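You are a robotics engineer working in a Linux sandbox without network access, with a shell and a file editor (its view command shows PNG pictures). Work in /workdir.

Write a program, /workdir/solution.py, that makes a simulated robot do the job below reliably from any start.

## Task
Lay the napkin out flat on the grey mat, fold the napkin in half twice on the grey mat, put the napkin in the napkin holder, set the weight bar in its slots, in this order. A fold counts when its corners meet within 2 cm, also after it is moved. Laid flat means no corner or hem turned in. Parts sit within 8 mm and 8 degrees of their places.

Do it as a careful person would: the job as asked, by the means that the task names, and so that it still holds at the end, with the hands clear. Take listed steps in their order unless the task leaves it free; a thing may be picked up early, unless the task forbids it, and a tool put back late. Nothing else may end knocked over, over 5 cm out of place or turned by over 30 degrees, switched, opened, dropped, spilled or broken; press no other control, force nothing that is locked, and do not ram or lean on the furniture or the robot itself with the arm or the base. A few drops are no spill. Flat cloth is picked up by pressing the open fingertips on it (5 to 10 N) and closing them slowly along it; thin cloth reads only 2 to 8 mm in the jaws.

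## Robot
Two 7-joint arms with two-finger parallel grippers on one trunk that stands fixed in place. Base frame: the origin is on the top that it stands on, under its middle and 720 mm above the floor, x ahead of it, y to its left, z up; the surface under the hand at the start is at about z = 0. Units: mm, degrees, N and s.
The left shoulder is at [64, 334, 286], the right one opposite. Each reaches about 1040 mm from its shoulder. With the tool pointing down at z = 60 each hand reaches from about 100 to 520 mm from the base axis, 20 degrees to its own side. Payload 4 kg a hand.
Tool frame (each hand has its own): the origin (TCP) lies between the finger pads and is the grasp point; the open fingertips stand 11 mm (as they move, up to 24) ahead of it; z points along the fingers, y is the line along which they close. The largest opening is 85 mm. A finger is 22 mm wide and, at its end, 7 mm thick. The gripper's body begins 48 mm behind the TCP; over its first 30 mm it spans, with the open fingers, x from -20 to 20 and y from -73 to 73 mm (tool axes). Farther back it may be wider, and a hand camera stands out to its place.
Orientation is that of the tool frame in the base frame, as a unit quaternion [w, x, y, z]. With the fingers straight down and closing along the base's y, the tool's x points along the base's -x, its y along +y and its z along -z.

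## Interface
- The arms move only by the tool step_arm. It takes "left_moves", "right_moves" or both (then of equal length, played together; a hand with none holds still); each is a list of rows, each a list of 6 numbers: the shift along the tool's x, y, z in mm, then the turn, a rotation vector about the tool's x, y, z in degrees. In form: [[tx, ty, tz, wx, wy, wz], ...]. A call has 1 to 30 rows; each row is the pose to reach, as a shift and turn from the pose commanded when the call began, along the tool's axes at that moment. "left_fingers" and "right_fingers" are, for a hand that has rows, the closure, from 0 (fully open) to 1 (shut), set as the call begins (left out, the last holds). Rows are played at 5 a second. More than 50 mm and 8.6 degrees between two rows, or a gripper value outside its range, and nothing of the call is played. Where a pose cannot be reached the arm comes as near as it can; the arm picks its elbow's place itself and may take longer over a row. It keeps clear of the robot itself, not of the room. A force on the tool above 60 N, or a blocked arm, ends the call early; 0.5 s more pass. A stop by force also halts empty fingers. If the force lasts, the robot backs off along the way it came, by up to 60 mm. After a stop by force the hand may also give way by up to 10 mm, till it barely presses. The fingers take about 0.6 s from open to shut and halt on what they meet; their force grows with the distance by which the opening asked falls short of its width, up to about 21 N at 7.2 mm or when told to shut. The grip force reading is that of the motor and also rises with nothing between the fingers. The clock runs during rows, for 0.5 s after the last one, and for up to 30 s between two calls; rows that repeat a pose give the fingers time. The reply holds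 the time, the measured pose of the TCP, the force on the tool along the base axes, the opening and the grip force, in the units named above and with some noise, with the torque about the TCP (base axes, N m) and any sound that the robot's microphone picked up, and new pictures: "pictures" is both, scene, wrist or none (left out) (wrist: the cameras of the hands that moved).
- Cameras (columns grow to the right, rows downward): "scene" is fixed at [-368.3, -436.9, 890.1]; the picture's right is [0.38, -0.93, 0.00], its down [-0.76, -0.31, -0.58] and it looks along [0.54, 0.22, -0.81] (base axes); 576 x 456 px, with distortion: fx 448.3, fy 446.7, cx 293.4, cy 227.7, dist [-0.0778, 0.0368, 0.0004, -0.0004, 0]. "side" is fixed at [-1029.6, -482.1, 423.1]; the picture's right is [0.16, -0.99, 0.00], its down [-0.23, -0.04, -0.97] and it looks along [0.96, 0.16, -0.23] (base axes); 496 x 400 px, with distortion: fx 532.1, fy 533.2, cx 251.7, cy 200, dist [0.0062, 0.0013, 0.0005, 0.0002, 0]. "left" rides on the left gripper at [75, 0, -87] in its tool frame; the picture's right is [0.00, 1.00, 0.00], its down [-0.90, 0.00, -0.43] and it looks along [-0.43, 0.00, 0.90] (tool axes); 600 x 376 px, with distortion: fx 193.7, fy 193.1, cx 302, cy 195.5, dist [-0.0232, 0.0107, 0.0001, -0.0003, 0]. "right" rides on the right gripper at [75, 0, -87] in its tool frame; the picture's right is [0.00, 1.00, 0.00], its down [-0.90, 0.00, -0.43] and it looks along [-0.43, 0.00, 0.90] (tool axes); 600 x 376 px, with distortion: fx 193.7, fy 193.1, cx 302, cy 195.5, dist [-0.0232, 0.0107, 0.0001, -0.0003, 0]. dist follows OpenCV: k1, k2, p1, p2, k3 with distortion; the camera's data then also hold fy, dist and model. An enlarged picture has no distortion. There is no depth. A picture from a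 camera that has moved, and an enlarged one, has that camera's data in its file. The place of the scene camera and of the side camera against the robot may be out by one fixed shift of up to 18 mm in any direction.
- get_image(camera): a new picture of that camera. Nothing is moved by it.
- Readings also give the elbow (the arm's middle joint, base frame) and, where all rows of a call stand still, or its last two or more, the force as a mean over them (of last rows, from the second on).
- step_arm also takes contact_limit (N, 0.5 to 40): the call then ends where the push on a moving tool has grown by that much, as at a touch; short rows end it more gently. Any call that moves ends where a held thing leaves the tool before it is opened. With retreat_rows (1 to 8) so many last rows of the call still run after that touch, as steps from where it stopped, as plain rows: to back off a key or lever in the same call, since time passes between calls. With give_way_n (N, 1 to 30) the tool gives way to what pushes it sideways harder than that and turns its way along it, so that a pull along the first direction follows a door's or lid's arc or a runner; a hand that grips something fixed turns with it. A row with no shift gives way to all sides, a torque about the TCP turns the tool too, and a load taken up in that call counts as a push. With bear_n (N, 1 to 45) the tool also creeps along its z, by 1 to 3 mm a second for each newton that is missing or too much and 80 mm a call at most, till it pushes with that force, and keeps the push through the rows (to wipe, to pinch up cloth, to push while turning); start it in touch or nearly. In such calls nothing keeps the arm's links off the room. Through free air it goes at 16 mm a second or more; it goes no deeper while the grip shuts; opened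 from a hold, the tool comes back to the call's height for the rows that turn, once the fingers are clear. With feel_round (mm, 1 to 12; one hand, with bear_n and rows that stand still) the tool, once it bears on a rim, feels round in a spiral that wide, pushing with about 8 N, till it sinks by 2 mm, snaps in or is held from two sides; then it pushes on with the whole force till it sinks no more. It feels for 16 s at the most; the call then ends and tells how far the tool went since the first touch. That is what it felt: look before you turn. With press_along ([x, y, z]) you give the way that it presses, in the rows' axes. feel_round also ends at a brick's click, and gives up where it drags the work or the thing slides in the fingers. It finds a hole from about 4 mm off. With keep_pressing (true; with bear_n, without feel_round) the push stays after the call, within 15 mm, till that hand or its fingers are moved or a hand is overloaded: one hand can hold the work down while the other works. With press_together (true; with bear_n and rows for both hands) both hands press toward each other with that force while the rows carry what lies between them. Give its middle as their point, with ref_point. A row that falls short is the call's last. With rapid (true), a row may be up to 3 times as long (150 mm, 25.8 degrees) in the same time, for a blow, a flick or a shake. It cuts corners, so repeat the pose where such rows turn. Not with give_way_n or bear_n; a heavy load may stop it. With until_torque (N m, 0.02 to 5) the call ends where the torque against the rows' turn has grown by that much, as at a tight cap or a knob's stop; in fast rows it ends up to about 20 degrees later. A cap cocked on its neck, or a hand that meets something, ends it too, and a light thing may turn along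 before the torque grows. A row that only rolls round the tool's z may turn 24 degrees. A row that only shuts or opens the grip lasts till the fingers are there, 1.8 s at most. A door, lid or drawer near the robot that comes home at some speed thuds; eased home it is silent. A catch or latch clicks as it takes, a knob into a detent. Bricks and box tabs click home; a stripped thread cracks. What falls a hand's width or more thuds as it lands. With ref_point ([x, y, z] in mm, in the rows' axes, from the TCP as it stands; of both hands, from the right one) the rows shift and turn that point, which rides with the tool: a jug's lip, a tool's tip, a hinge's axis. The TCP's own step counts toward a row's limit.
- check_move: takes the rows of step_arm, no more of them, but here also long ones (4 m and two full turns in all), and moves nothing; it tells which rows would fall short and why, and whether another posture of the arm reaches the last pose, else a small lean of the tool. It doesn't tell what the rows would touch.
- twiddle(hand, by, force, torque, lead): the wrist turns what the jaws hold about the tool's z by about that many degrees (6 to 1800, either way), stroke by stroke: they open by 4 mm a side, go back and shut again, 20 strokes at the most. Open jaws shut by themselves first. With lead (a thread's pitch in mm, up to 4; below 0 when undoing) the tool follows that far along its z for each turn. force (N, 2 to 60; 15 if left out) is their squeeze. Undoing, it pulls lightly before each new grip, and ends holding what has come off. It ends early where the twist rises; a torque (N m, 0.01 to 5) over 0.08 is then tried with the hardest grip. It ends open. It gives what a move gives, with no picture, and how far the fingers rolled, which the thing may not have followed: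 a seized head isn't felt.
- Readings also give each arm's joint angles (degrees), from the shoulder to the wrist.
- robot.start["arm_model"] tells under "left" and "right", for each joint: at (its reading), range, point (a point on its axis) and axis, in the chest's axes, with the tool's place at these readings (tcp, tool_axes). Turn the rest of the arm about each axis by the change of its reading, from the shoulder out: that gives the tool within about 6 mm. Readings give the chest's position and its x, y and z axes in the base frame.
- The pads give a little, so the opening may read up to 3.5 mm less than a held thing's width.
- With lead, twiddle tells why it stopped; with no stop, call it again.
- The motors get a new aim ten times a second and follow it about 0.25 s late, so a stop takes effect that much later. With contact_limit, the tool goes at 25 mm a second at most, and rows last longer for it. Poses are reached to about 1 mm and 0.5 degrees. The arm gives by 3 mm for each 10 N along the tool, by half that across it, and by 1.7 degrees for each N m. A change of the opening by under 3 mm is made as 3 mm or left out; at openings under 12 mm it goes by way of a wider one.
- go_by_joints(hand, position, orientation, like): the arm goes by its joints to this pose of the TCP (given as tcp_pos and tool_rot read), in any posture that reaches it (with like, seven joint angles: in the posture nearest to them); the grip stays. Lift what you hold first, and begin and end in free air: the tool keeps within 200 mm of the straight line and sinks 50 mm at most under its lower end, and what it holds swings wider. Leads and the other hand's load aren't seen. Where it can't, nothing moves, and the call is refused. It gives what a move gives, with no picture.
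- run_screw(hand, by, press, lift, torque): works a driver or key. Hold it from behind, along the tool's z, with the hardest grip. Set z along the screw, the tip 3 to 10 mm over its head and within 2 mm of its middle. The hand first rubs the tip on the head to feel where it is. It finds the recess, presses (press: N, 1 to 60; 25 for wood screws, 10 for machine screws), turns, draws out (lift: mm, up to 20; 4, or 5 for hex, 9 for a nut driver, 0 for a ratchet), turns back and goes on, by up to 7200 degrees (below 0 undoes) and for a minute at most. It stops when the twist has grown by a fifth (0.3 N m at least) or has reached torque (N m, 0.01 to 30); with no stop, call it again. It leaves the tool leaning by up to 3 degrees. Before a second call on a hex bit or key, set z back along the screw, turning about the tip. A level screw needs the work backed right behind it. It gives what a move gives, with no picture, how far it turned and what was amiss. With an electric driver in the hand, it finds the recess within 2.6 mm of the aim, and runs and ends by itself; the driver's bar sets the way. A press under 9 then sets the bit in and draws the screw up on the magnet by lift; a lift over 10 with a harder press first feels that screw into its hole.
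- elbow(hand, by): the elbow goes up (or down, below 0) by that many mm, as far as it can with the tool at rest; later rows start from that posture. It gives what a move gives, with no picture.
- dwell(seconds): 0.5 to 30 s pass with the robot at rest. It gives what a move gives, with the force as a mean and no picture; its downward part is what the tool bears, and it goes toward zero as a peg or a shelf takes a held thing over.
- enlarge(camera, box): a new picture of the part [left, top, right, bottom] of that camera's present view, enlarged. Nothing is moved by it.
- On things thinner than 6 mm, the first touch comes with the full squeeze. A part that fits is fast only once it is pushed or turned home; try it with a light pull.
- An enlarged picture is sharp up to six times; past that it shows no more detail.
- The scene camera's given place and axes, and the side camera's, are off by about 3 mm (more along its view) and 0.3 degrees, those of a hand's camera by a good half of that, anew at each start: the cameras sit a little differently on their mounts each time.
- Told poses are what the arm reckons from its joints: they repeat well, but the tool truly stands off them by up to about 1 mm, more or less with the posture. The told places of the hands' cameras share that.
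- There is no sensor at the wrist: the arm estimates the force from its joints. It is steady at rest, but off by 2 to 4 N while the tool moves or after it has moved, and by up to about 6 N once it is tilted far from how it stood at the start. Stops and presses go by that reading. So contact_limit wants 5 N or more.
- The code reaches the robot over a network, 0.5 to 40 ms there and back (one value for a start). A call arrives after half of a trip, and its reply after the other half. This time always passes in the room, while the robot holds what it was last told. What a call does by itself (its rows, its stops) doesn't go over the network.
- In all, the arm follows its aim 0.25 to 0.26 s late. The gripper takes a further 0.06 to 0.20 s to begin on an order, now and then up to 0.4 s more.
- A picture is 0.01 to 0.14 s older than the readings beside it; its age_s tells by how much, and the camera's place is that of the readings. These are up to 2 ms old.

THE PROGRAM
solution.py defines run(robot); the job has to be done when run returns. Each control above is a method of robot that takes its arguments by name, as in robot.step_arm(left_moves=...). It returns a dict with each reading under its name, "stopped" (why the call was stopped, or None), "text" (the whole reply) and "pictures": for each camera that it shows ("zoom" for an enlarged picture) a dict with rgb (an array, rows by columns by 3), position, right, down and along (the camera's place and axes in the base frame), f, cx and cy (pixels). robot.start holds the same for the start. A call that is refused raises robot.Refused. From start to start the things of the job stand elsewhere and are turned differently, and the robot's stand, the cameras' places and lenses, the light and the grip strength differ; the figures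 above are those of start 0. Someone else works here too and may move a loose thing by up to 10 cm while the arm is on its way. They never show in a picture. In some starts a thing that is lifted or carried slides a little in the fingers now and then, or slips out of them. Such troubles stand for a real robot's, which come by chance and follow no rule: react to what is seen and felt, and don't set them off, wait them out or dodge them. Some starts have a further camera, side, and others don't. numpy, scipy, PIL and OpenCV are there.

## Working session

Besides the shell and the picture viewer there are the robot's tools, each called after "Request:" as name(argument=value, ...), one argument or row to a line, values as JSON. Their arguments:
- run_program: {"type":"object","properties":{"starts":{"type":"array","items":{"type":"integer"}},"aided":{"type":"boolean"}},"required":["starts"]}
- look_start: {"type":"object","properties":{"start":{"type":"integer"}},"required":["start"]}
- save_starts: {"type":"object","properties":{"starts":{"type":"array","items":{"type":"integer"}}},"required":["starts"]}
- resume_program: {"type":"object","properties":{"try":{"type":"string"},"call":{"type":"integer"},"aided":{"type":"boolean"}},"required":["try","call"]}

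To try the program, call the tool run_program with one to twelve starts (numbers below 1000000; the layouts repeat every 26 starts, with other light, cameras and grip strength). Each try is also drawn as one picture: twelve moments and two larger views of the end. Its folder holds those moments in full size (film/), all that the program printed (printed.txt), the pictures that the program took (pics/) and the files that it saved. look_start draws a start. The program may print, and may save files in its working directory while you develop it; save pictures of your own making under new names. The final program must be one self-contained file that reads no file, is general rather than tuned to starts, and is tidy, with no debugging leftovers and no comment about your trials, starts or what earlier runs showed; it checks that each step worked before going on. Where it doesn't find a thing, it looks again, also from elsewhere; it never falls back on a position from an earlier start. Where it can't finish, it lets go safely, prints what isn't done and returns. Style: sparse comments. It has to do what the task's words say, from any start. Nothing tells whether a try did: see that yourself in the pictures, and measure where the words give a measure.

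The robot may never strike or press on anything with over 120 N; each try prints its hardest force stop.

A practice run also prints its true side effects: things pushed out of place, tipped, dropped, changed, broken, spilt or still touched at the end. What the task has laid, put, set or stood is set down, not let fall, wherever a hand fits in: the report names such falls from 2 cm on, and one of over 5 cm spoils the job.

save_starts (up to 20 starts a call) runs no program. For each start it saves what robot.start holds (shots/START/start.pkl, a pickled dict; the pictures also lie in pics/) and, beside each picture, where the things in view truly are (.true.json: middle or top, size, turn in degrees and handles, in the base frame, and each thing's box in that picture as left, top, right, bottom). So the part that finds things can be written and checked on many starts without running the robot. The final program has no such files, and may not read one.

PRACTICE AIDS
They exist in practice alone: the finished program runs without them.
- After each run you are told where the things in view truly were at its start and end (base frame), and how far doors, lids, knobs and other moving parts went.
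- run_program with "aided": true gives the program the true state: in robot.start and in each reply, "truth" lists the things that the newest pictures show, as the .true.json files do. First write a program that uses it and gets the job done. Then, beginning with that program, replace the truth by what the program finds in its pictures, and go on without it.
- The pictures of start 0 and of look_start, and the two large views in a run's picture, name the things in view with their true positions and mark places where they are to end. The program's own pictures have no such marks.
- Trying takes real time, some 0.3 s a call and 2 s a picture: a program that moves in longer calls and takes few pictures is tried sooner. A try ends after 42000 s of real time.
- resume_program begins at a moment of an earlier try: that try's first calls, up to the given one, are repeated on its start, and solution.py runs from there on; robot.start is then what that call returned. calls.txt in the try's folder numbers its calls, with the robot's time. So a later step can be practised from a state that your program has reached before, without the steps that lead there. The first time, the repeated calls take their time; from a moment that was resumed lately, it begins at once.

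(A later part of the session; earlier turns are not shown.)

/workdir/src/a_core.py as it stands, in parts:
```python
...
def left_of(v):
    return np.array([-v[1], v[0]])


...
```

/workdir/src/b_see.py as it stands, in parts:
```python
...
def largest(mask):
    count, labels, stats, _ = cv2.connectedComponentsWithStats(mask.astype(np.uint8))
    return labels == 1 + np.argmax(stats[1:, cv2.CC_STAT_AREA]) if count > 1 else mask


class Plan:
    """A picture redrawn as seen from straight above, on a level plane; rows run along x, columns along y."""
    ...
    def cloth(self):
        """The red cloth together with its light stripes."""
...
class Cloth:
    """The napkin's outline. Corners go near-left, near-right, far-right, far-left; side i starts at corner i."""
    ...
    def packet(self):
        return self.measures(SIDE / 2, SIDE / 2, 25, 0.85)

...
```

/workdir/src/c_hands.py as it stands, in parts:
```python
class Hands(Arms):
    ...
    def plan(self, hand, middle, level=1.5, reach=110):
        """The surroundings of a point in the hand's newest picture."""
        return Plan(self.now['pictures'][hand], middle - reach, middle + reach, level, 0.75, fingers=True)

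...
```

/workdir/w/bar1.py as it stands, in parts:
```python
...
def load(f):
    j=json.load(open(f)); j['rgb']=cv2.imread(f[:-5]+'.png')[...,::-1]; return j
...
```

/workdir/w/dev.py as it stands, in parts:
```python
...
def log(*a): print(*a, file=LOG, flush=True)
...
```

View /workdir/w/m0.png

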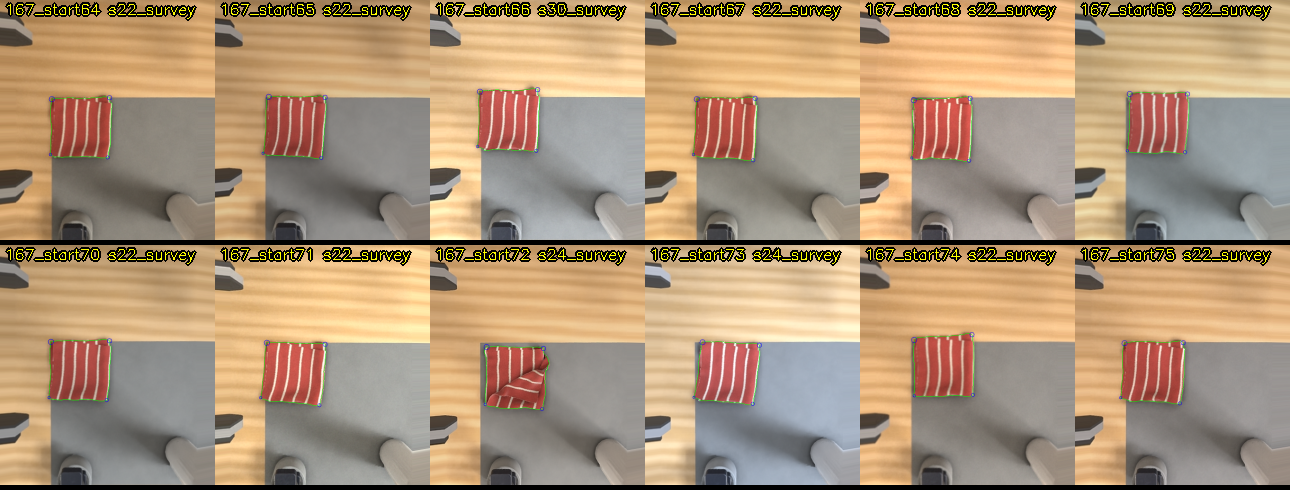

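```bash
cd /workdir && cat src/a_core.py src/b_see.py
```

```text
"""Lay a napkin flat, fold it twice, put it in its holder and set the weight bar on it."""
from contextlib import suppress
from itertools import combinations

import cv2
import numpy as np
from scipy.spatial.transform import Rotation

HANDS = ('left', 'right')
TIP = 24.0                                 # shut fingertips ahead of the TCP
WRIST = 333.0                              # wrist behind the shut fingertips
CAMERA = np.array([75.0, 0.0, -87.0])      # hand camera in the tool frame
OPENING = 85.0
BASES = {'left': np.array([60.0, 330.0]), 'right': np.array([60.0, -330.0])}
BASE_RADIUS = 46.0                         # of the arms' feet and of the trunk's foot
HOVER = 75.0

SIDE = 375.0                               # of the napkin
BITE, INSET = 31.0, 7.5                    # cloth gathered at a corner; fingers' middle from the side hem
FIRM = 1.3                                 # least opening read with a ridge of cloth in the fingers
DEPTH = 31.0                               # of a grip on the faces of the cloth
GRIP = 16.0                                # from the corner, for the second fold
HELD = 33.0                                # cloth between the pads once they have shut
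STAGGER = 6.0                              # of the first fold's layers; the second fold takes it up
AXLE = 130.0                               # behind the hand; the trailing napkin turns about it
RIM, POSTS = 20.0, 42.0                    # heights of the holder
PARK = np.array([600.0, -570.0])           # for the bar, clear of the folding and the carrying


class Failed(Exception):
    """A step did not work."""


class Unclear(Failed):
    """A picture does not show what was looked for."""


def unit(v):
    v = np.asarray(v, float)
    return v / max(np.linalg.norm(v), 1e-9)


def heading(v):
    return float(np.degrees(np.arctan2(v[1], v[0])))


def direction(degrees):
    return np.array([np.cos(np.radians(degrees)), np.sin(np.radians(degrees))])


def left_of(v):
    return np.array([-v[1], v[0]])


def wrap(degrees, low, period=180.0):
    return (degrees - low) % period + low


def at(p, z):
    return np.array([p[0], p[1], z], float)


def each(value, hand):
    return value[hand] if isinstance(value, dict) else value


def tool(yaw, toward=180.0, lean=0.0):
    """Fingers down, closing along the heading yaw + 90, their tips swung to the heading `toward`."""
    axis = at(-left_of(direction(toward)), 0)
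    turn = Rotation.from_rotvec(axis * lean, degrees=True) * Rotation.from_euler('z', yaw, degrees=True)
    return turn.as_matrix() @ np.diag([-1.0, 1.0, -1.0])


def slanted(yaw=0.0):
    """The tool leaning so that its camera looks straight down."""
    return tool(yaw, yaw + 180, 25)


def on_knob(p, yaw, height):
    """The pose in which the hand holds the weight bar with its foot at that height."""
    R = slanted(yaw)
    return at(p, height + 24) + 9 * R[:, 2], R


def reachable(hand, p, yaw, free=False):
    """The most upright tool that reaches p; unless free, it leans only about its closing axis."""
    out = np.asarray(p[:2]) - BASES[hand]
    back = unit(out) if free else direction(yaw) * np.sign(direction(yaw) @ out)
    leans = [lean for lean in range(41) if np.linalg.norm(out + back * WRIST * np.sin(np.radians(lean))) > 268]
    return tool(yaw, heading(-back), min(leans, default=40))


def touch_height(R, opening):
    """Height of the shut fingertips' place at which the fingers meet the table."""
    drawn_back = np.interp(opening, [0, 40, 50, 65, 85], [0, 0, 1.5, 5, 12])
    return 11 * abs(R[2, 0]) + (7 + opening / 2) * abs(R[2, 1]) + drawn_back * R[2, 2]


class Arms:
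    """Moves the hands; a pose is (place of the shut fingertips, rotation matrix)."""

    def __init__(self, robot):
        self.robot = robot
        self.now = robot.start
        self.shut = dict.fromkeys(HANDS, False)

    def pose(self, hand):
        w, x, y, z = self.now[hand + '_tool_rot']
        R = Rotation.from_quat([x, y, z, w]).as_matrix()
        return np.array(self.now[hand + '_tcp_pos'], float) + TIP * R[:, 2], R

    def tip(self, hand):
        return self.pose(hand)[0]

    def width(self, hand):
        return self.now[hand + '_grip_width']

    def force(self, hand):
        return np.array(self.now[hand + '_wrist_force'], float)

    def step(self, rows, opening=None, **options):
        for hand, moves in rows.items():
            options[hand + '_moves'] = moves
            if opening is not None:
                options[hand + '_fingers'] = float(1 - each(opening, hand) / OPENING)
                self.shut[hand] = each(opening, hand) == 0
        self.now = self.robot.step_arm(**options)
        stopped = self.now['stopped']
        if stopped and 'held thing' not in stopped and 'contact_limit' not in options:
            raise Failed('an arm was stopped: ' + stopped)
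        return not stopped

    def stay(self, hands, rows=1, **options):
        return self.step({hand: [[0.0] * 6] * rows for hand in hands}, **options)

    def move(self, routes, pace=44.0, **options):
        """Takes each hand through its list of poses, in step with the other. False if it was stopped."""
        paths = {hand: [self.pose(hand)] for hand in routes}
        for leg in range(max(map(len, routes.values()))):
            legs, count = {}, 1
            for hand, route in routes.items():
                p0, R0 = paths[hand][-1]
                p1, R1 = route[min(leg, len(route) - 1)]
                turn = Rotation.from_matrix(R0.T @ R1).as_rotvec()
                legs[hand] = p0, p1 - p0, R0, turn
                count = max(count, np.linalg.norm(p1 - p0) / pace, np.degrees(np.linalg.norm(turn)) / 7.8)
            count = int(np.ceil(count))
            for hand, (p0, shift, R0, turn) in legs.items():
                paths[hand] += [(p0 + shift * k / count, R0 @ Rotation.from_rotvec(turn * k / count).as_matrix())
                                for k in range(1, count + 1)]
        total = len(next(iter(paths.values())))
        for first in range(1, total, 30):
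            rows = {hand: self.rows(hand, path[first:first + 30]) for hand, path in paths.items()}
            if not self.step(rows, **options):
                return False
            if any(np.linalg.norm(self.tip(hand) - path[:first + 30][-1][0]) > 18 for hand, path in paths.items()):
                raise Failed('an arm could not reach its place')
        return True

    def rows(self, hand, path):
        p0, R0 = self.pose(hand)
        return [[*map(float, R0.T @ (p - TIP * R[:, 2] - p0 + TIP * R0[:, 2])),
                 *map(float, Rotation.from_matrix(R0.T @ R).as_rotvec(degrees=True))] for p, R in path]

    def swing(self, hand, pose, like):
        """Goes to a pose by the joints, in the posture nearest to the given angles."""
        p, R = pose
        x, y, z, w = map(float, Rotation.from_matrix(R).as_quat())
        self.now = self.robot.go_by_joints(hand=hand, position=list(map(float, p - TIP * R[:, 2])), orientation=[w, x, y, z], like=like)
        if self.now['stopped']:
            raise Failed('an arm was stopped: ' + self.now['stopped'])

    def raise_elbows(self):
        for hand in HANDS:
            if abs(self.now[hand + '_joint angles'][2]) > 55:
                self.now = self.robot.elbow(hand=hand, by=300)

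    def shift(self, shifts, **options):
        return self.move({hand: [(self.tip(hand) + d, self.pose(hand)[1])] for hand, d in shifts.items()}, **options)


def camera_pose(place, R):
    return np.asarray(place, float) - R @ CAMERA + TIP * R[:, 2], R


def project(picture, points):
    axes = np.array([picture['right'], picture['down'], picture['along']], float)
    q = (np.asarray(points, float) - picture['position']) @ axes.T
    x, y = (q[..., i] / np.maximum(q[..., 2], 1e-3) for i in (0, 1))
    if picture.get('dist') is not None:
        k1, k2, p1, p2, k3 = picture['dist']
        r2 = np.minimum(x * x + y * y, 6.0)
        k = 1 + r2 * (k1 + r2 * (k2 + r2 * k3))
        x, y = (x * k + 2 * p1 * x * y + p2 * (r2 + 2 * x * x), y * k + p1 * (r2 + 2 * y * y) + 2 * p2 * x * y)
    return np.stack([picture['cx'] + picture['f'] * x, picture['cy'] + picture.get('fy', picture['f']) * y], -1)


def disc(radius):
    return cv2.getStructuringElement(cv2.MORPH_ELLIPSE, (2 * int(radius) + 1,) * 2)


def opened(mask, radius):
    return cv2.morphologyEx(mask.astype(np.uint8), cv2.MORPH_OPEN, disc(radius)) > 0


def closed(mask, radius):
    return cv2.morphologyEx(mask.astype(np.uint8), cv2.MORPH_CLOSE, disc(radius)) > 0


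def grown(mask, radius):
    return cv2.dilate(mask.astype(np.uint8), disc(radius)) > 0


def largest(mask):
    count, labels, stats, _ = cv2.connectedComponentsWithStats(mask.astype(np.uint8))
    return labels == 1 + np.argmax(stats[1:, cv2.CC_STAT_AREA]) if count > 1 else mask


class Plan:
    """A picture redrawn as seen from straight above, on a level plane; rows run along x, columns along y."""

    def __init__(self, picture, low, high, z=0.0, cell=1.5, fingers=False):
        self.low, self.cell = np.array(low, float), cell
        x, y = np.meshgrid(np.arange(low[0], high[0], cell), np.arange(low[1], high[1], cell), indexing='ij')
        self.xy = np.stack([x, y], -1)
        uv = project(picture, np.stack([x, y, np.full_like(x, z)], -1)).astype(np.float32)
        height, width = picture['rgb'].shape[:2]
        self.seen = self.clear = (uv > 1).all(-1) & (uv < [width - 2, height - 2]).all(-1)
        if fingers:
            u, v = (uv - [picture['cx'], picture['cy']]).transpose(2, 0, 1) / picture['f']
            self.clear = self.seen & ((v < 0.05) | (np.abs(u) > 0.6 + v))
        self.rgb = cv2.remap(np.asarray(picture['rgb'], np.float32), uv[..., 0], uv[..., 1], cv2.INTER_LINEAR,
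                             borderMode=cv2.BORDER_REPLICATE) + 4

    def outline(self, mask):
        contours, _ = cv2.findContours(mask.astype(np.uint8), cv2.RETR_EXTERNAL, cv2.CHAIN_APPROX_NONE)
        return max(contours, key=len)[:, 0, ::-1] * self.cell + self.low

    def wood(self):
        """About one on the wooden top, about zero on everything grey, black or red."""
        yellow = cv2.GaussianBlur(self.rgb[..., 1] - self.rgb[..., 2], (0, 0), 0.7)
        low, high = np.percentile(yellow[self.seen], (15, 92))
        return np.clip((yellow - low) / max(high - low, 10), 0, 0.8) / 0.8

    def moved(self, values, by):
        shift = np.float32([[1, 0, by[1] / self.cell], [0, 1, by[0] / self.cell]])
        return cv2.warpAffine(values, shift, values.shape[1::-1], borderMode=cv2.BORDER_REPLICATE)

    def corner(self, mask, guess, outward, reach=45.0):
        """The mask's corner near a guess and the directions of its two hems, the clockwise one first."""
        contours, _ = cv2.findContours(mask.astype(np.uint8), cv2.RETR_EXTERNAL, cv2.CHAIN_APPROX_NONE)
        cells = np.concatenate([np.zeros((0, 2), int)] + [c[:, 0, ::-1] for c in contours if len(c) > 80])
        points = cells[~grown(~self.clear, 5 / self.cell)[tuple(cells.T)]] * self.cell + self.low
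        near = points[np.linalg.norm(points - guess, axis=1) < reach]
        if len(near) < 20:
            return None
        tip = near[np.argmax(near @ outward)]
        away = np.linalg.norm(points - tip, axis=1)
        lines = []
        for side in (1, -1):
            hem = points[(away > 7) & (away < 36) & (side * (points - tip) @ left_of(outward) > 0)]
            if len(hem) < 10:
                return None
            line = cv2.fitLine(hem.astype(np.float32), cv2.DIST_HUBER, 1.0, 0.01, 0.01)[:, 0].astype(float)
            lines.append((line[2:], line[:2] * np.sign(line[:2] @ (line[2:] - tip))))
        (a, u), (b, v) = lines
        if abs(u @ v) > 0.6:
            return None
        crossing = a + np.linalg.solve(np.array([u, -v]).T, b - a)[0] * u
        return (crossing if np.linalg.norm(crossing - tip) < 8 else tip), u, v

    def edge(self, mask, p, way, half=6.0):
        """The point at which a line from p leaves the mask for good."""
        offsets = self.xy[mask] - p
        along = offsets[np.abs(offsets @ left_of(way)) < half] @ way
        if len(along) < 30:
            raise Failed('the napkin is not where it was expected')
        return p + way * np.sort(along)[-int(half / self.cell)]

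    def stripes(self):
        return opened(self.cloth() & ~self.red(), 1.5 / self.cell)

    def first_stripe(self, p, way):
        """How far from p the middle of the first stripe lies that crosses a line, or None."""
        offsets = self.xy[self.stripes()] - p
        along = offsets[(np.abs(offsets @ left_of(way)) < 8) & (offsets @ way > 22) & (offsets @ way < 75)] @ way
        if len(along) * self.cell ** 2 < 50:
            return None
        return np.median(along[along < np.percentile(along, 5) + 10])

    def top_corner(self, guess, along, across, stripe):
        """The uppermost layer's corner, told by where its first stripe ends; both directions point inward."""
        lengths, widths = np.arange(50, -35, -1.0), np.arange(-24, 24.1, 0.5)
        cells = (guess + lengths[:, None, None] * along + (stripe + widths[:, None]) * across - self.low) / self.cell
        rows = cv2.remap(self.stripes().astype(np.uint8), *cells.astype(np.float32).transpose(2, 0, 1)[::-1], cv2.INTER_NEAREST) > 0
        if not rows[0].any():
            return None
        track = [min(widths[rows[0]], key=abs)]
        for row in rows:
            near = widths[row & (np.abs(widths - track[-1]) < 8)]
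            if len(near) < 6:
                break
            track.append(near.mean())
            if len(track) > 9 and abs(track[-1] - track[-5]) > 2.8:
                del track[-2:]
                break
        return guess + lengths[len(track) - 2] * along + track[-4] * across if len(track) > 8 else None

    def red(self):
        r, g, b = np.log(cv2.GaussianBlur(self.rgb, (0, 0), 0.7)).transpose(2, 0, 1)
        return (r + b - 2 * g > 0.26) & (r - g > 0.3) & (r > np.log(35)) & self.seen

    def cloth(self):
        """The red cloth together with its light stripes."""
        red = opened(self.red(), 1)
        if not red.any():
            return red
        r, g, b = cv2.GaussianBlur(self.rgb, (0, 0), 0.7).transpose(2, 0, 1).copy()
        spread = 6 / self.cell
        shade = cv2.GaussianBlur(r * red, (0, 0), spread) / (cv2.GaussianBlur(red.astype(np.float32), (0, 0), spread) + 1e-6)
        stripes = b > 1.2 * cv2.morphologyEx(b, cv2.MORPH_OPEN, disc(10 / self.cell))
        stripes &= grown(red, 10 / self.cell) & self.seen & (r > 0.88 * shade)
        inner = stripes & closed(red, 6 / self.cell)
        stripes &= g / b < 1.07 * np.median((g / b)[inner if inner.any() else red])
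        return opened(closed(red | stripes, 4.5 / self.cell), 4.5 / self.cell)


class Box:
    """A rectangle that stands out by being wooden, or by not being so."""

    def __init__(self, length, width, wooden=False):
        self.half, self.wooden = np.array([length, width]) / 2, wooden
        self.size = np.linalg.norm(self.half)

    def scores(self, plan, yaws):
        values = (plan.wood() if self.wooden else 1 - plan.wood()).astype(np.float32)
        half = int((self.size + 10) / plan.cell)
        grid = np.stack(np.mgrid[-half:half + 1, -half:half + 1], -1) * plan.cell
        for yaw in yaws:
            inside = (self.half - np.abs(grid @ np.array([direction(yaw), direction(yaw + 90)]).T)).min(-1)
            shape = np.clip(inside / plan.cell + 0.5, 0, 1).astype(np.float32)
            kernel = shape - cv2.GaussianBlur(shape, (0, 0), 5 / plan.cell)
            yield cv2.filter2D(values, -1, kernel / (kernel * shape).sum())


class Bar:
    """A light shaft with a crosspiece at each end; each part differs in colour from both of its flanks."""
    size = 128.0

    def scores(self, plan, yaws):
        light = (plan.rgb[..., 1] > 0.33 * np.percentile(plan.rgb[plan.seen][:, 1], 75)) & plan.seen & ~plan.red()
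        colour = cv2.GaussianBlur(np.log(plan.rgb + 20), (0, 0), 1.2 / plan.cell)
        colour = 3 * colour - 2 * colour.mean(-1, keepdims=True)

        def line(flank):
            a, b = (colour - plan.moved(colour, side * flank) for side in (1, -1))
            a, b, between = (np.sqrt(np.einsum('ijk,ijk->ij', c, c)) for c in (a, b, a - b))
            return np.tanh(1.5 * np.maximum(a + b - between, 0)) * light
        for yaw in yaws:
            u, v = direction(yaw), direction(yaw + 90)
            shaft, cross = line((5 + 2 * plan.cell) * v), line((3.3 + 2 * plan.cell) * u)
            shaft = sum(plan.moved(shaft, t * u) for t in (-18, -6, 6, 18)) / 4
            parts = [plan.moved(shaft, t * u) for t in (-96, -48, 48, 96)]
            parts += [plan.moved(cross, end * 124.7 * u + arm * 10 * v) for end in (1, -1) for arm in (1, -1)]
            yield np.exp(np.log(np.array(parts) + 0.02).mean(0))


MAT, HOLDER, KNOB, BAR = Box(460, 520), Box(235, 235), Box(22, 22, wooden=True), Bar()


def locate(picture, shape, z, low, high, yaws):
    """Score, place and heading of a shape whose middle lies between two points; found roughly and then finely."""
    scores = []
    for cell in (2.0, 0.8):
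        plan = Plan(picture, np.subtract(low, shape.size + 20), np.add(high, shape.size + 20), z, cell)
        where = ((plan.xy >= low) & (plan.xy <= high)).all(-1)
        table = np.array([score[where] for score in shape.scores(plan, yaws)])
        turn, index = np.unravel_index(np.argmax(table), table.shape)
        scores.append(float(table[turn, index]))
        place, yaw = plan.xy[where][index], float(yaws[turn])
        low, high, yaws = place - 5, place + 5, yaw + np.arange(-2, 2.1, 0.25)
    return scores[0], place, yaw


def polygon_area(points):
    x, y = points[..., 0], points[..., 1]
    return (x * np.roll(y, -1, -1) - y * np.roll(x, -1, -1)).sum(-1) / 2


class Cloth:
    """The napkin's outline. Corners go near-left, near-right, far-right, far-left; side i starts at corner i."""

    def __init__(self, plan, mask):
        self.outline = plan.outline(mask)
        if polygon_area(self.outline) < 0:
            self.outline = self.outline[::-1]
        self.area = polygon_area(self.outline)
        self.contour = self.outline.astype(np.float32)
        hull = cv2.approxPolyDP(cv2.convexHull(self.contour), 2.0, True)[:, 0].astype(float)
        if len(hull) < 4:
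            hull = cv2.convexHull(self.contour)[:, 0].astype(float)
        fours = hull[np.array(list(combinations(range(len(hull)), 4)))]
        four = fours[np.argmax(np.abs(polygon_area(fours)))]
        if polygon_area(four) < 0:
            four = four[::-1]
        sides = np.array([unit(v) for v in np.roll(four, -1, 0) - four])
        self.corners = np.roll(four, -np.argmax(np.roll(sides[:, 1], 2) - sides[:, 1]), 0)
        self.lengths = np.linalg.norm(np.roll(self.corners, -1, 0) - self.corners, axis=1)
        self.centre = self.corners.mean(0)
        self.square = np.array([self.sharp_corner(i) for i in range(4)])
        self.sides = np.linalg.norm(np.roll(self.square, -1, 0) - self.square, axis=1)
        near_left, near_right, far_right, far_left = self.square
        self.far = unit(far_left + far_right - near_left - near_right - left_of(far_left + near_left - far_right - near_right))

    def measures(self, width, depth, slack, fill):
        """Whether the outline is a rectangle of about that size."""
        diagonals = np.linalg.norm(self.corners[:2] - self.corners[2:], axis=1)
        return (np.all(np.abs(self.lengths - [width, depth] * 2) < slack) and np.ptp(diagonals) < 2 * slack
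                and self.area > fill * width * depth)

    def flat(self):
        """Whether it lies open, with no corner or hem turned in."""
        return (self.measures(SIDE, SIDE, 24, 0.935) and self.sides.min() > SIDE - 20
                and all(self.depth(p) > -10 for p in self.square))

    def strip(self):
        return self.measures(SIDE, SIDE / 2, 24, 0.88) and np.all(np.abs(self.sides[1::2] - 184) < 11)

    def packet(self):
        return self.measures(SIDE / 2, SIDE / 2, 25, 0.85)

    def ends(self, far):
        """The left and the right end of the far or the near side, at least a hand's width apart."""
        left, right = self.corners[[3, 2] if far else [0, 1]]
        if left[1] - right[1] < 150:
            out = self.outline[:, 0] * (1 if far else -1)
            tip = self.outline[np.argmax(out)]
            other = self.outline[np.argmax(out + 10 * np.minimum(np.abs(self.outline[:, 1] - tip[1]), 180))]
            right, left = sorted((tip, other), key=lambda p: p[1])
        return {'left': left, 'right': right}

    def middle(self):
        moments = cv2.moments(self.contour)
        return np.array([moments['m10'], moments['m01']]) / moments['m00']

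    def side_points(self, i):
        a, b = (np.argmin(np.linalg.norm(self.outline - self.corners[k % 4], axis=1)) for k in (i, i + 1))
        return np.roll(self.outline, -a, 0)[:(b - a) % len(self.outline) + 1]

    def sharp_corner(self, i):
        """Where the two hems that meet at a corner cross."""
        lines = []
        for side in (i - 1, i):
            points = self.side_points(side)
            away = np.linalg.norm(points - self.corners[i], axis=1)
            points = points[(away > 10) & (away < 60)].astype(np.float32)
            if len(points) < 5:
                return self.corners[i]
            lines.append(cv2.fitLine(points, cv2.DIST_HUBER, 1.5, 0.01, 0.01)[:, 0].astype(float))
        a, b = lines
        t = np.linalg.lstsq(np.array([a[:2], -b[:2]]).T, b[2:] - a[2:], rcond=1e-2)[0]
        crossing = a[2:] + t[0] * a[:2]
        return crossing if np.linalg.norm(crossing - self.corners[i]) < 15 else self.corners[i]

    def depth(self, p):
        """How far p lies inside the outline."""
        return cv2.pointPolygonTest(self.contour, (float(p[0]), float(p[1])), True)

    def inside(self, p, depth):
        """The first point from p toward the middle that lies so deep inside the outline."""
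        way = unit(self.centre - p)
        for t in np.arange(0, np.linalg.norm(self.centre - p), 2.0):
            if self.depth(p + t * way) >= depth:
                return p + t * way
        return self.centre

    def hem(self, corner, side, reach=70.0):
        """The direction in which a side leaves one of its corners."""
        points = self.side_points(side)
        near = np.linalg.norm(points - self.corners[corner], axis=1) < reach
        return unit(points[near].mean(0) - self.corners[corner])
```

```bash
cd /workdir && cat src/c_hands.py && cat mk.sh s.sh && cat w/dev.py
```

```text
class Hands(Arms):
    """What the fingers can do with cloth. Goals map a hand to (place on the table, rotation matrix)."""

    def hover(self, goals, opening=None, height=HOVER, **options):
        self.move({hand: [(at(p, height), R)] for hand, (p, R) in goals.items()}, opening=opening, pictures='wrist', **options)

    def rise(self, hands, height=HOVER, **options):
        self.move({hand: [(at(self.tip(hand), height), self.pose(hand)[1])] for hand in hands}, **options)

    def press(self, goals, opening, force=8.0, level=0.0):
        """Sets the fingertips down; gives the height at which each hand found the cloth."""
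        lowest = {hand: touch_height(R, each(opening, hand)) for hand, (_, R) in goals.items()}
        self.move({hand: [(at(p, level + z + lowest[hand]), R) for z in (25, 1.5)] for hand, (p, R) in goals.items()}, pace=25)
        for _ in range(5):
            self.stay(goals, 2, bear_n=force)
            if all(-self.force(hand) @ self.pose(hand)[1][:, 2] > force - 2.5 for hand in goals):
                break
        return {hand: self.tip(hand)[2] - lowest[hand] for hand in goals}

    def glide(self, goals, opening, floors, **options):
        self.move({hand: [(at(p, floors[hand] + touch_height(R, each(opening, hand))), R)] for hand, (p, R) in goals.items()},
                  opening=opening, **options)

    def drag(self, starts, ends, pace=20, force=8.0, level=0.0):
        """Presses shut fingers on the cloth and slides it."""
        self.hover(starts, 0)
        self.glide(ends, 0, self.press(starts, 0, force, level), pace=pace)
        self.shift({hand: -70 * self.pose(hand)[1][:, 2] for hand in ends})

    def pinch(self, goals, opening):
        """Pushes up a ridge of cloth in each hand."""
        self.press(goals, opening)
        self.stay(goals, 1, bear_n=8.0, opening=0)
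        self.settle(goals)

    def settle(self, hands):
        """A ridge that wedges the fingers settles when they let go and shut again."""
        for opening in (24, 32, 40):
            wedged = [hand for hand in hands if self.width(hand) > 5.5]
            if wedged:
                self.stay(wedged, 1, opening=opening)
                self.stay(wedged, 1, opening=0)

    def gather(self, hands, aim):
        """Pinches till each hand has a firm grip. For the hands that lack one, aim gives goals and an opening."""
        for attempt in range(4):
            goals, opening = aim(hands, attempt)
            self.pinch(goals, opening)
            hands = [hand for hand in hands if self.width(hand) < FIRM]
            if not hands:
                return
            self.stay(hands, 1, opening=opening)
            self.rise(hands, 30)
        raise Failed('the fingers got no grip on the napkin')

    def holds(self, hand):
        return self.shut[hand] and self.width(hand) > 0.6

    def check_grip(self, hands):
        if not all(self.holds(hand) for hand in hands):
            raise Failed('the fingers are empty')

    def carry(self, routes, **options):
        if not self.move(routes, **options):
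            self.stay(routes)
            self.check_grip(routes)
            self.move({hand: route[-1:] for hand, route in routes.items()}, **options)
        self.check_grip(routes)

    def stretch(self, span):
        """Takes the hands apart, to a span or till the cloth between them is taut. Gives the span reached."""
        def apart(by, **options):
            return self.shift({'left': (0, by / 2, 0), 'right': (0, -by / 2, 0)}, **options)
        slack = span - (self.tip('left') - self.tip('right'))[1]
        if slack > 3 and not apart(slack, pace=2.5, contact_limit=8.0):
            apart(-9)
            span = (self.tip('left') - self.tip('right'))[1]
        self.check_grip(HANDS)
        return span

    def plan(self, hand, middle, level=1.5, reach=110):
        """The surroundings of a point in the hand's newest picture."""
        return Plan(self.now['pictures'][hand], middle - reach, middle + reach, level, 0.75, fingers=True)

    def corner(self, hand, guess, outward, level=1.5):
        plan = self.plan(hand, guess, level)
        found = plan.corner(plan.cloth(), guess, unit(outward))
        if found is None:
            raise Unclear('a corner of the napkin is not where it was expected')
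        return found


class Edge:
    """The side of the napkin that the hands work on: its outward direction, and each hand's end and yaw."""

    def __init__(self, out, left, yaws):
        self.out, self.sides, self.yaws = out, {'left': left, 'right': -left}, yaws

    def place(self, hand, corner, ahead, inset=INSET):
        return corner + ahead * self.out - inset * self.sides[hand]

    def goals(self, corners, ahead, inset=INSET, lean=0.0):
        return {hand: (self.place(hand, p, each(ahead, hand), each(inset, hand)), tool(self.yaws[hand], heading(-self.out), each(lean, hand)))
                for hand, p in corners.items()}

    def route(self, corners, *stations):
        """Poses beside the corners; a station is (how far ahead, height, lean of the tips against that way)."""
        return {hand: [(at(self.place(hand, p, each(ahead, hand)), each(z, hand)), tool(self.yaws[hand], heading(-self.out), each(lean, hand)))
                       for ahead, z, lean in stations] for hand, p in corners.items()}


cd /workdir
if [ -n "$1" ]; then cat src/*.py w/dev.py > solution.py; [ -f "$1" ] && cat "$1" >> solution.py; else cat src/*.py > solution.py; fi
python3 -m py_compile solution.py && wc -l solution.py
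python3 /workdir/w/sm.py $1 | sed 's/ near/ n/g; s/ far/ f/g; s/ draw/ d/g; s/the fingers are empty/empty/g' | cut -c1-${2:-420}


import sys, time, pickle
T0 = time.time(); LOG = open('log.txt', 'w'); NPIC = [0]
def log(*a): print(*a, file=LOG, flush=True)
def nap(r):
    for t in r.get('truth') or []:
        if t['name'] == 'napkin': return dict(t, own_corners=[t['own_corners'][i] for i in ORDER])
ORDER = [0, 1, 2, 3]
def brief(r, tag=''):
    s = '%-16s t%.1f r%.0f ' % (tag, r['time'], time.time() - T0)
    for h in HANDS:
        w, x, y, z = r[h + '_tool_rot']; R = Rotation.from_quat([x, y, z, w]).as_matrix()
        s += '%s%s F%s w%.1f ' % (h[0], np.round(np.array(r[h + '_tcp_pos']) + 24 * R[:, 2]).astype(int).tolist(), np.round(r[h + '_wrist_force']).astype(int).tolist(), r[h + '_grip_width'])
    s = s.replace(', ', ',')
    if ELB: s += 'E%s%s ' % tuple(str(np.round(r[h + '_elbow']).astype(int).tolist()).replace(' ', '') for h in HANDS)
    t = nap(r)
    if t: s += '| %s %s %s' % (str(np.array(t['own_corners']).astype(int).tolist()).replace(' ', ''), t['lies_open'], t['top_z'])
    if r.get('stopped'): s += ' STOP ' + r['stopped'][14:110]
    log(s)
_step = Arms.step
def step(self, rows, opening=None, **o):
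    f = sys._getframe(1)
    while f.f_code.co_name in ('move', 'stay', 'shift', 'step', 'glide', 'carry'): f = f.f_back
    try: ok = _step(self, rows, opening, **o)
    finally: brief(self.now, '%s:%d' % (f.f_code.co_name[:11], len(next(iter(rows.values())))))
    if 'short' in self.now['text'] and not self.now['stopped']: log('    TEXT', [l for l in self.now['text'].split('\n') if 'short' in l][0][:200])
    if opening in (24, 32, 40) and f.f_code.co_name == 'pinch': JAM[0] += 1
    if f.f_code.co_name == 'pinch' and PT: log('    TEXT', self.now['text'].replace('\n', ' | ')[:PT])
    return ok
JAM = [0]; NSTEP = [0]
PT = 0; ELB = False
Arms.step = step
def save(name, rgb):
    NPIC[0] += 1
    cv2.imwrite('s%02d_%s.png' % (NPIC[0], name), np.ascontiguousarray(np.clip(rgb, 0, 255).astype(np.uint8)[..., ::-1]))
def draw(P, c=None, marks=()):
    im = np.clip(P.rgb, 0, 255).astype(np.uint8).copy()
    px = lambda p: tuple(int(round(v)) for v in ((np.array(p[:2]) - P.low) / P.cell)[::-1])
    if c is not None:
        for p in c.outline: im[px(p)[::-1]] = (0, 255, 0)
        for i, p in enumerate(c.corners): cv2.circle(im, px(p), 3 + i, (0, 0, 255), 1)
    for p in marks: cv2.drawMarker(im, px(p), (255, 255, 0), 0, 8)
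    return im[::-1, ::-1]
_survey = Job.survey
def survey(self, *a, **k):
    c = _survey(self, *a, **k)
    if c is not None:
        log('   SEEN area %.3f' % (c.area / SIDE ** 2), 'flat' if c.flat() else 'no', 'dep %.1f' % min(c.depth(p) for p in c.square), 'corners', c.corners.round().astype(int).tolist(), 'len', c.lengths.round().tolist(), 'sides', c.sides.round().tolist(), 'square', c.square.round().astype(int).tolist())
    verdict(self)
    save('survey', draw(self.plan, c))
    return c
Job.survey = survey
_CAMS = {}
def snap(job, name, cam, P=None, half=None):
    r = job.robot
    if P is None: return save(name, r.get_image(camera=cam)['pictures'][cam]['rgb'])
    if cam in HANDS or cam not in _CAMS:
        try: _CAMS[cam] = r.get_image(camera=cam)['pictures'][cam]
        except Exception: return
    c = _CAMS[cam]
    u, v = project(c, np.array(P, float)); s = half * c['f'] / np.linalg.norm(np.array(P) - c['position'])
    H, W = c['rgb'].shape[:2]; k = H / W
    save(name, r.enlarge(camera=cam, box=[int(max(0, u - s)), int(max(0, v - s * k)), int(min(W, u + s)), int(min(H, v + s * k))])['pictures']['zoom']['rgb'])
_corner = Plan.corner
def corner(self, mask, guess, outward, *a, **k):
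    r = _corner(self, mask, guess, outward, *a, **k)
    log('   CORNER', np.round(guess), None if r is None else (r[0].round(1).tolist(), round(heading(r[1])), round(heading(r[2]))))
    im = draw(self, None, [] if r is None else [r[0]]).copy(); e = (mask & ~(cv2.erode(mask.astype(np.uint8), disc(1)) > 0))[::-1, ::-1]; im[e] = (0, 255, 0)
    c = (np.array(im.shape[:2]) - (np.array(guess) - self.low) / self.cell).astype(int); h = int(90 / self.cell)
    save('corner', im[max(0, c[0] - h):c[0] + h, max(0, c[1] - h):c[1] + h])
    return r
Plan.corner = corner
_locate = locate
def locate(picture, shape, z, low, high, yaws):
    r = _locate(picture, shape, z, low, high, yaws)
    name = [k for k in ('MAT', 'HOLDER', 'BAR', 'KNOB') if globals()[k] is shape][0]
    log('   LOCATE %s z%.0f score %.2f %s %.2f' % (name, z, r[0], r[1].round(1), r[2]))
    return r
PICS_LOCATE = False
_nih = Job.napkin_in_holder
def nih(self):
    c = _nih(self); t = nap(self.hands.now)
    log('   TRAY middle', c.middle().round(1), 'turn %.1f' % heading(c.far), 'len', c.lengths.round().tolist(), 'sides', c.sides.round().tolist(), 'area %.3f' % (c.area / SIDE ** 2), 'truth', t and t['centre'])
    verdict(self); save('tray', draw(self.plan, c)); return c
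Job.napkin_in_holder = nih
def variant():
    n = int(open('/workdir/w/variant.txt').read()); open('/workdir/w/variant.txt', 'w').write(str(n + 1)); log('VARIANT', n); return n
def tips(job, name, hand='right'):
    save(name, job.robot.enlarge(camera=hand, box=[252, 190, 352, 253])['pictures']['zoom']['rgb'])
_fs = Plan.first_stripe
def fs_(self, p, way):
    r = _fs(self, p, way); log('   STRIPE from', np.round(p), r and round(r, 1)); return r
Plan.first_stripe = fs_
_edge = Plan.edge
def edge_(self, mask, p, way, half=6.0):
    r = _edge(self, mask, p, way, half); log('   EDGE', np.round(p), round(heading(way)), r.round(1)); return r
Plan.edge = edge_
def C(h): return np.array(nap(h.now)['own_corners'])[:, :2].astype(float)

def verdict(job):
    t = nap(job.hands.now)
    if not t: return
    c = np.array(t['own_corners'], float); d = lambda i, j: np.linalg.norm(c[i] - c[j])
    log('   TRUE folds', job.folds, 'open', t['lies_open'], 'top', t['top_z'], 'mid', t['centre'], 'd03 %.0f d12 %.0f' % (d(0, 3), d(1, 2)), 'spread %.1f' % max(d(i, j) for i, j in combinations(range(4), 2)), str(c.astype(int).tolist()).replace(' ', ''))
_lg = Job.let_go
def lg_(self):
    log('   LETGO', sys.exc_info()[1]); snap(self, 'letgo', 'scene'); return _lg(self)
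Job.let_go = lg_
def shear(h):
    c = C(h); d = lambda i, j: np.linalg.norm(c[i] - c[j])
    log('   SHEAR %.1f' % ((d(0, 2) - d(1, 3)) / 2 ** .5), 'sides', [round(d(i, (i + 1) % 4)) for i in range(4)])

def zoom(job, hand, P, half):
    c = job.hands.now['pictures'][hand]
    uv = project(c, [at(np.array(P[:2]) + [i * half, j * half], 2) for i in (1, -1) for j in (1, -1)])
    lo, hi = np.clip(uv.min(0), 0, [600, 376]).astype(int), np.clip(uv.max(0), 0, [600, 376]).astype(int)
    return job.robot.enlarge(camera=hand, box=[*map(int, lo), *map(int, hi)])['pictures']['zoom']
def check_hems(self, edge, corners):
    self.hands.hover(edge.goals(corners, -15, {'left': 5, 'right': 50}), OPENING, 110)
    for h in HANDS:
        p = corners[h] - 15 * edge.out - 35 * edge.sides[h]
        save(h, draw(Plan(zoom(self, h, p, 60), p - 55, p + 55, 2.5, 0.35)))
    log('   HEMS', {h: corners[h].round(1).tolist() for h in HANDS}, C(self.hands).tolist())
_skew = Job.skew
def skew_(self):
    shear(self.hands); _skew(self); shear(self.hands)
Job.skew = skew_
def rel(h, tag=''):
    t = nap(h.now); c = np.array(t['own_corners'], float)
    log('   REL', tag, c[0].astype(int).tolist(), str((c[1:] - c[0]).astype(int).tolist()).replace(' ', ''), 'top', t['top_z'], 'spread %.1f' % max(np.linalg.norm(c[i] - c[j]) for i, j in combinations(range(4), 2)), 'mid', t['centre'])

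_swing = Arms.swing
def swing_(self, hand, pose, like):
    try: _swing(self, hand, pose, like)
    finally: log('swing', hand, self.now[hand + '_joint angles'], self.now['time'])
Arms.swing = swing_
_srv = Job.survey
def verdict(job, _v=verdict):
    if not nap(job.hands.now) and job.robot.start.get('truth'): job.hands.stay(['left'], pictures='wrist')
    _v(job)

def note(self, tag):
    h = self.hands; h.stay(HANDS, pictures='wrist'); t = nap(h.now)
    if t:
        c = np.array(t['own_corners'], float); f = lambda v: str(np.round(v).astype(int).tolist()).replace(' ', '')
        log('  S %-8s' % tag, 'c1-tip', f(c[1] - h.tip('right')), 'c2-c1', f(c[2] - c[1]), 'c1-c0', f(c[1] - c[0]), 'c3-c0', f(c[3] - c[0]), 'c1-left', f(c[1] - h.tip('left')), 'w', h.width('left'), h.width('right'))
    save('tips', self.robot.enlarge(camera='right', box=[152, 120, 452, 308])['pictures']['zoom']['rgb'] if tag not in ('over', 'placed') else h.now['pictures']['right']['rgb'][40:340, 60:540])
Job.note = note

_ff = Job.first_fold
def ff_(self):
    self.hands.stay(['left'], pictures='wrist') if self.robot.start.get('truth') and not nap(self.hands.now) else 0
    if nap(self.hands.now):
        c = C(self.hands); ORDER[:] = [ORDER[np.argmin(np.linalg.norm(c - p, axis=1))] for p in self.cloth.square]
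        log('   ORDER', ORDER); shear(self.hands)
    _ff(self)
Job.first_fold = ff_
def check_hems(self, edge, corners): pass
def note(self, tag):
    if tag not in NOTES or not self.robot.start.get('truth'): return
    h = self.hands; h.stay(HANDS, pictures='wrist'); t = nap(h.now)
    if t:
        c = np.array(t['own_corners'], float); f = lambda v: str(np.round(v).astype(int).tolist()).replace(' ', '')
        log('  S %-8s' % tag, 'c1-tip', f(c[1] - h.tip('right')), 'c2-c1', f(c[2] - c[1]), 'c1-c0', f(c[1] - c[0]), 'c3-c0', f(c[3] - c[0]), 'w', h.width('left'), h.width('right'), 'c0', f(c[0]))
    for hand in NOTE_HANDS: save(tag + hand[0], h.now['pictures'][hand]['rgb'][70:340, 120:480])
    if tag in ZOOM: save(tag + 'z', self.robot.enlarge(camera='left', box=[222, 160, 382, 280])['pictures']['zoom']['rgb'])
ZOOM = ()
NOTE_HANDS = ('left',)
NOTES = ('held', 'around')
Job.note = note

_oc = Job.outer_corner
def oc_(self, hand, edge, guess, level=1.5):
    r = _oc(self, hand, edge, guess, level); P = self.hands.plan(hand, guess, level); t = nap(self.hands.now)
    c = [p for p in t['own_corners'] if np.linalg.norm(np.array(p[:2]) - r) < 50] if t else []
    log('  S corner seen', r.round(1), 'true', str(np.array(c).astype(int).tolist()).replace(' ', ''))
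    m = P.cloth(); im = draw(P, None, [r]).copy(); im[(m & ~(cv2.erode(m.astype(np.uint8), disc(1)) > 0))[::-1, ::-1]] = (0, 255, 0)
    im[~P.clear[::-1, ::-1]] //= 2
    for p in c: cv2.circle(im, tuple(int(v) for v in (np.array(im.shape[:2]) - 1 - (np.array(p[:2]) - P.low) / P.cell)[::-1]), 2, (0, 0, 255), -1)
    save('oc', im[50:-50, 50:-50])
    return r
Job.outer_corner = oc_

_uc = Job.upper_corner
def uc_(self, plan, corner, along, across, side):
    r = _uc(self, plan, corner, along, across, side); t = nap(self.hands.now)
    i = 1 if self.folds == 2 else (3 if side == 'left' else 2)
    c = np.array(t['own_corners'][i][:2]) if t else np.zeros(2)
    log('  U f%d %s' % (self.folds + self.stowed, side[0]), 'est-guess', None if r is None else (r - corner).round().astype(int).tolist(), 'err', None if r is None else (r - c).round().astype(int).tolist(), 'stripe', self.stripes.get(side))
    im = draw(plan, None, [] if r is None else [r]).copy(); px = lambda p: (np.array(im.shape[:2]) - 1 - (np.array(p[:2]) - plan.low) / plan.cell).astype(int)
    cv2.circle(im, tuple(int(v) for v in px(c)[::-1]), 2, (0, 0, 255), -1)
    k = px(corner + 22 * (along + across)); h = int(55 / plan.cell)
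    save('up', im[max(0, k[0] - h):k[0] + h, max(0, k[1] - h):k[1] + h])
    return r
Job.upper_corner = uc_
_sb = Job.set_bar
def sb_(self):
    _sb(self); self.hands.stay(['right'], pictures='wrist')
    for t in self.hands.now.get('truth') or []:
        if t['name'] == 'weight bar': log('  X BAR', self.done, str(t['centre']).replace(' ', ''), t['yaw'], t['tilt'])
        if t['name'] == 'napkin holder' and 'centre' in t: log('  X hold', str((np.array(t['centre'][:2]) - self.holder[0]).round(1).tolist()).replace(' ', ''))
Job.set_bar = sb_

_so = Job.shake_out
def so_(self):
    log('  X', 'far' if self.from_far else 'near'); _so(self)
Job.shake_out = so_
_do = Job.draw_out
def do_(self):
    log('  X draw'); _do(self)
Job.draw_out = do_
_note = Job.note
def note(self, tag):
    if tag != 'trail': return _note(self, tag)
    t = nap(self.hands.now); P = self.hands.plan('right', self.hands.tip('right')[:2] + [80, 0], 5.0, 130); m = largest(P.cloth())
    log('  X trail', t and str((np.array(t['centre'][:2]) - self.holder[0]).round().astype(int).tolist()).replace(' ', '')); save('trail', draw(P))
Job.note = note

_pinch = Hands.pinch
def pinch(self, goals, opening):
    self.press(goals, opening); pre = {h: (np.degrees(np.arcsin(self.pose(h)[1][2, 1])), np.degrees(np.arcsin(goals[h][1][2, 1])), self.force(h)[2]) for h in goals}
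    self.stay(goals, 1, bear_n=8.0, opening=0)
    for h in goals: log('  P', sys._getframe(2).f_code.co_name, sys._getframe(3).f_code.co_name, h, '%.2f %.2f %.1f' % pre[h], self.width(h))
    if any(self.width(h) < FIRM for h in goals): log('  X weak', ''.join(h[0] for h in goals if self.width(h) < FIRM))
    self.settle(goals)
Hands.pinch = pinch
```

```bash
cd /workdir && head -20 w/bar1.py; ls; ls -d */ | head; ls runs 2>/dev/null | tail -3; cat pl.sh bl.sh callat.sh; cat w/e14.py; cat w/par.txt
```

```text
import sys,glob,json,re; sys.path.insert(0,'/workdir')
exec(open('/workdir/src/a_core.py').read()); exec(open('/workdir/src/b_see.py').read())
def load(f):
    j=json.load(open(f)); j['rgb']=cv2.imread(f[:-5]+'.png')[...,::-1]; return j
if __name__=='__main__':
    tiles=[]
    for d in sorted(glob.glob('runs/162_start*')):
        fs=[f for f in sorted(glob.glob(d+'/pics/*_right.json')) if np.linalg.norm(np.array(json.load(open(f))['position'])-[430,-470,400])<12]
        for f in (fs[0],fs[-1] if '58' in d else fs[min(len(fs)-1,2 if '62' in d else 1)]):
            P=Plan(load(f),(180,-790),(720,-300),10,2.0); im=np.clip(P.rgb,0,255).astype(np.uint8)[::-1,::-1,::-1].copy()
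            tiles.append(cv2.resize(im,(200,220),interpolation=cv2.INTER_AREA))
    cv2.imwrite('w/m0.png',np.vstack([np.hstack(tiles[i:i+6]) for i in range(0,24,6)]))
__pycache__
bl.sh
brief.sh
callat.sh
lg.sh
mk.sh
pics
pl.sh
runs
s.sh
sh1.sh
sh2.sh
shots
show.sh
solution.py
src
st.sh
start0
sum.sh
w
__pycache__/
pics/
runs/
shots/
src/
start0/
w/
167_start73
167_start74
167_start75
# usage: pl.sh RUN : the log of the carrying
cd /workdir; for d in runs/$1*; do echo $d; grep "put_away\|TRAY\|TRUE\|X trail\|LETGO\|TEXT\|  P " $d/log.txt | sed 's/l\[[^]]*\] F\[[^]]*\] w[0-9.]* //; s/ r[0-9]* r/ r/; s/  */ /g' | tail -${2:-7} | cut -c1-170; done
# usage: bl.sh RUN_startN [max lines] : the log of the bar placing
awk '/TRAY/ {n=NR} {a[NR]=$0} END {for (i=n+1;i<=NR;i++) print a[i]}' /workdir/runs/$1/log.txt | grep -v "HOLDER\|TRUE\|^look\|  U " | sed 's/l\[[^]]*\] F\[[^]]*\] w[0-9.]* //; s/ r[0-9]* r/ r/; s/| \[\[.*\]\] [0-9.]* [0-9.]*//; s/  */ /g' | head -${2:-30} | cut -c1-140
# usage: callat.sh RUN REGEX : call number of the last step before the first log line that matches
cd /workdir; t=$(awk -v r="$2" '$0 ~ r {print t; exit} / t[0-9]+\.[0-9] r/ {match($0,/ t[0-9]+\.[0-9]/); t=substr($0,RSTART+2,RLENGTH-2)}' runs/$1/log.txt); grep " $t s" runs/$1/calls.txt | head -1

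def run(robot):
    job = Job(robot); job.folds = 2; job.parked = True; job.stripes = {'right': 33.5, 'left': 38.5}
    globals()['V'] = variant(); exec(open('/workdir/w/par.txt').read(), globals())
    job.survey(); job.put_away(); job.napkin_in_holder()
LOW, TRAIL, LEAN, TOP = [(32, 130, 0, 55), (32, 130, 25, 70), (32, 130, -20, 70)][V]
PATH = [(270, 330, LOW), (300, 200, LOW)] + [(300 - TRAIL * direction(a)[0], -TRAIL * direction(a)[1], LOW) for a in (90, 67, 45, 22, 0)]
PATH2 = (140, 0, TOP - 5), (100, 0, TOP), (60, 0, TOP), (20, 0, 40), (-67, 0, 27)
```

```bash
cd /workdir && cat > w/pk1.py <<'E'
exec(open('/workdir/w/bar1.py').read().split("if __name__")[0])
def regular(plan, cloth):
    g = cv2.GaussianBlur(np.log(plan.rgb[..., 1]), (0, 0), 1.5 / plan.cell)
    gx, gy = np.gradient(g)
    along = np.abs(gx * cloth.far[0] + gy * cloth.far[1]); across = np.abs(-gx * cloth.far[1] + gy * cloth.far[0])
    off = plan.xy - cloth.centre
    u, v = off @ cloth.far, off @ left_of(cloth.far)
    out=[]
    for a in (-1,1):
        for b in (-1,1):
            m = (a*u>0)&(a*u<76)&(b*v>0)&(b*v<76)
            out.append((along[m]**2).sum()/(across[m]**2).sum())
    return np.round(out,2)
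for d in sorted(glob.glob('runs/16[27]_start*')):
    fs=sorted(glob.glob(d+'/pics/*zoom*.json'))
    for f in fs[::-1]:
        p=load(f)
        if np.linalg.norm(np.array(p['position'])-[380,-60,520])<15:
            P=Plan(p,(-40,-440),(720,240),2.0); c=Cloth(P,largest(P.cloth()))
            print(d[5:], c.packet(), regular(P,c)); break
E
python3 w/pk1.py
```

```text
162_start52 True [0.02 0.04 0.01 0.01]
162_start53 True [0.03 0.02 0.01 0.01]
162_start54 True [0.04 0.05 0.01 0.01]
162_start55 True [0.05 0.03 0.01 0.01]
162_start56 True [0.03 0.03 0.01 0.01]
162_start57 True [0.04 0.04 0.01 0.01]
162_start58 True [0.03 0.04 0.01 0.01]
162_start59 True [0.03 0.04 0.01 0.01]
162_start60 True [0.04 0.04 0.01 0.01]
162_start61 True [0.03 0.04 0.01 0.01]
162_start62 True [0.03 0.03 0.01 0.01]
162_start63 True [0.03 0.04 0.01 0.02]
167_start64 True [0.04 0.04 0.01 0.01]
167_start65 True [0.02 0.03 0.01 0.01]
167_start66 True [0.04 0.05 0.02 0.01]
167_start67 True [0.02 0.03 0.01 0.01]
167_start68 True [0.04 0.04 0.01 0.01]
167_start69 True [0.02 0.02 0.01 0.01]
167_start70 True [0.03 0.03 0.01 0.01]
167_start71 True [0.03 0.04 0.01 0.01]
167_start72 True [8.19 0.52 0.24 0.01]
167_start73 True [0.03 0.03 0.01 0.01]
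167_start74 True [0.03 0.03 0.01 0.01]
167_start75 True [0.04 0.04 0.01 0.01]
```

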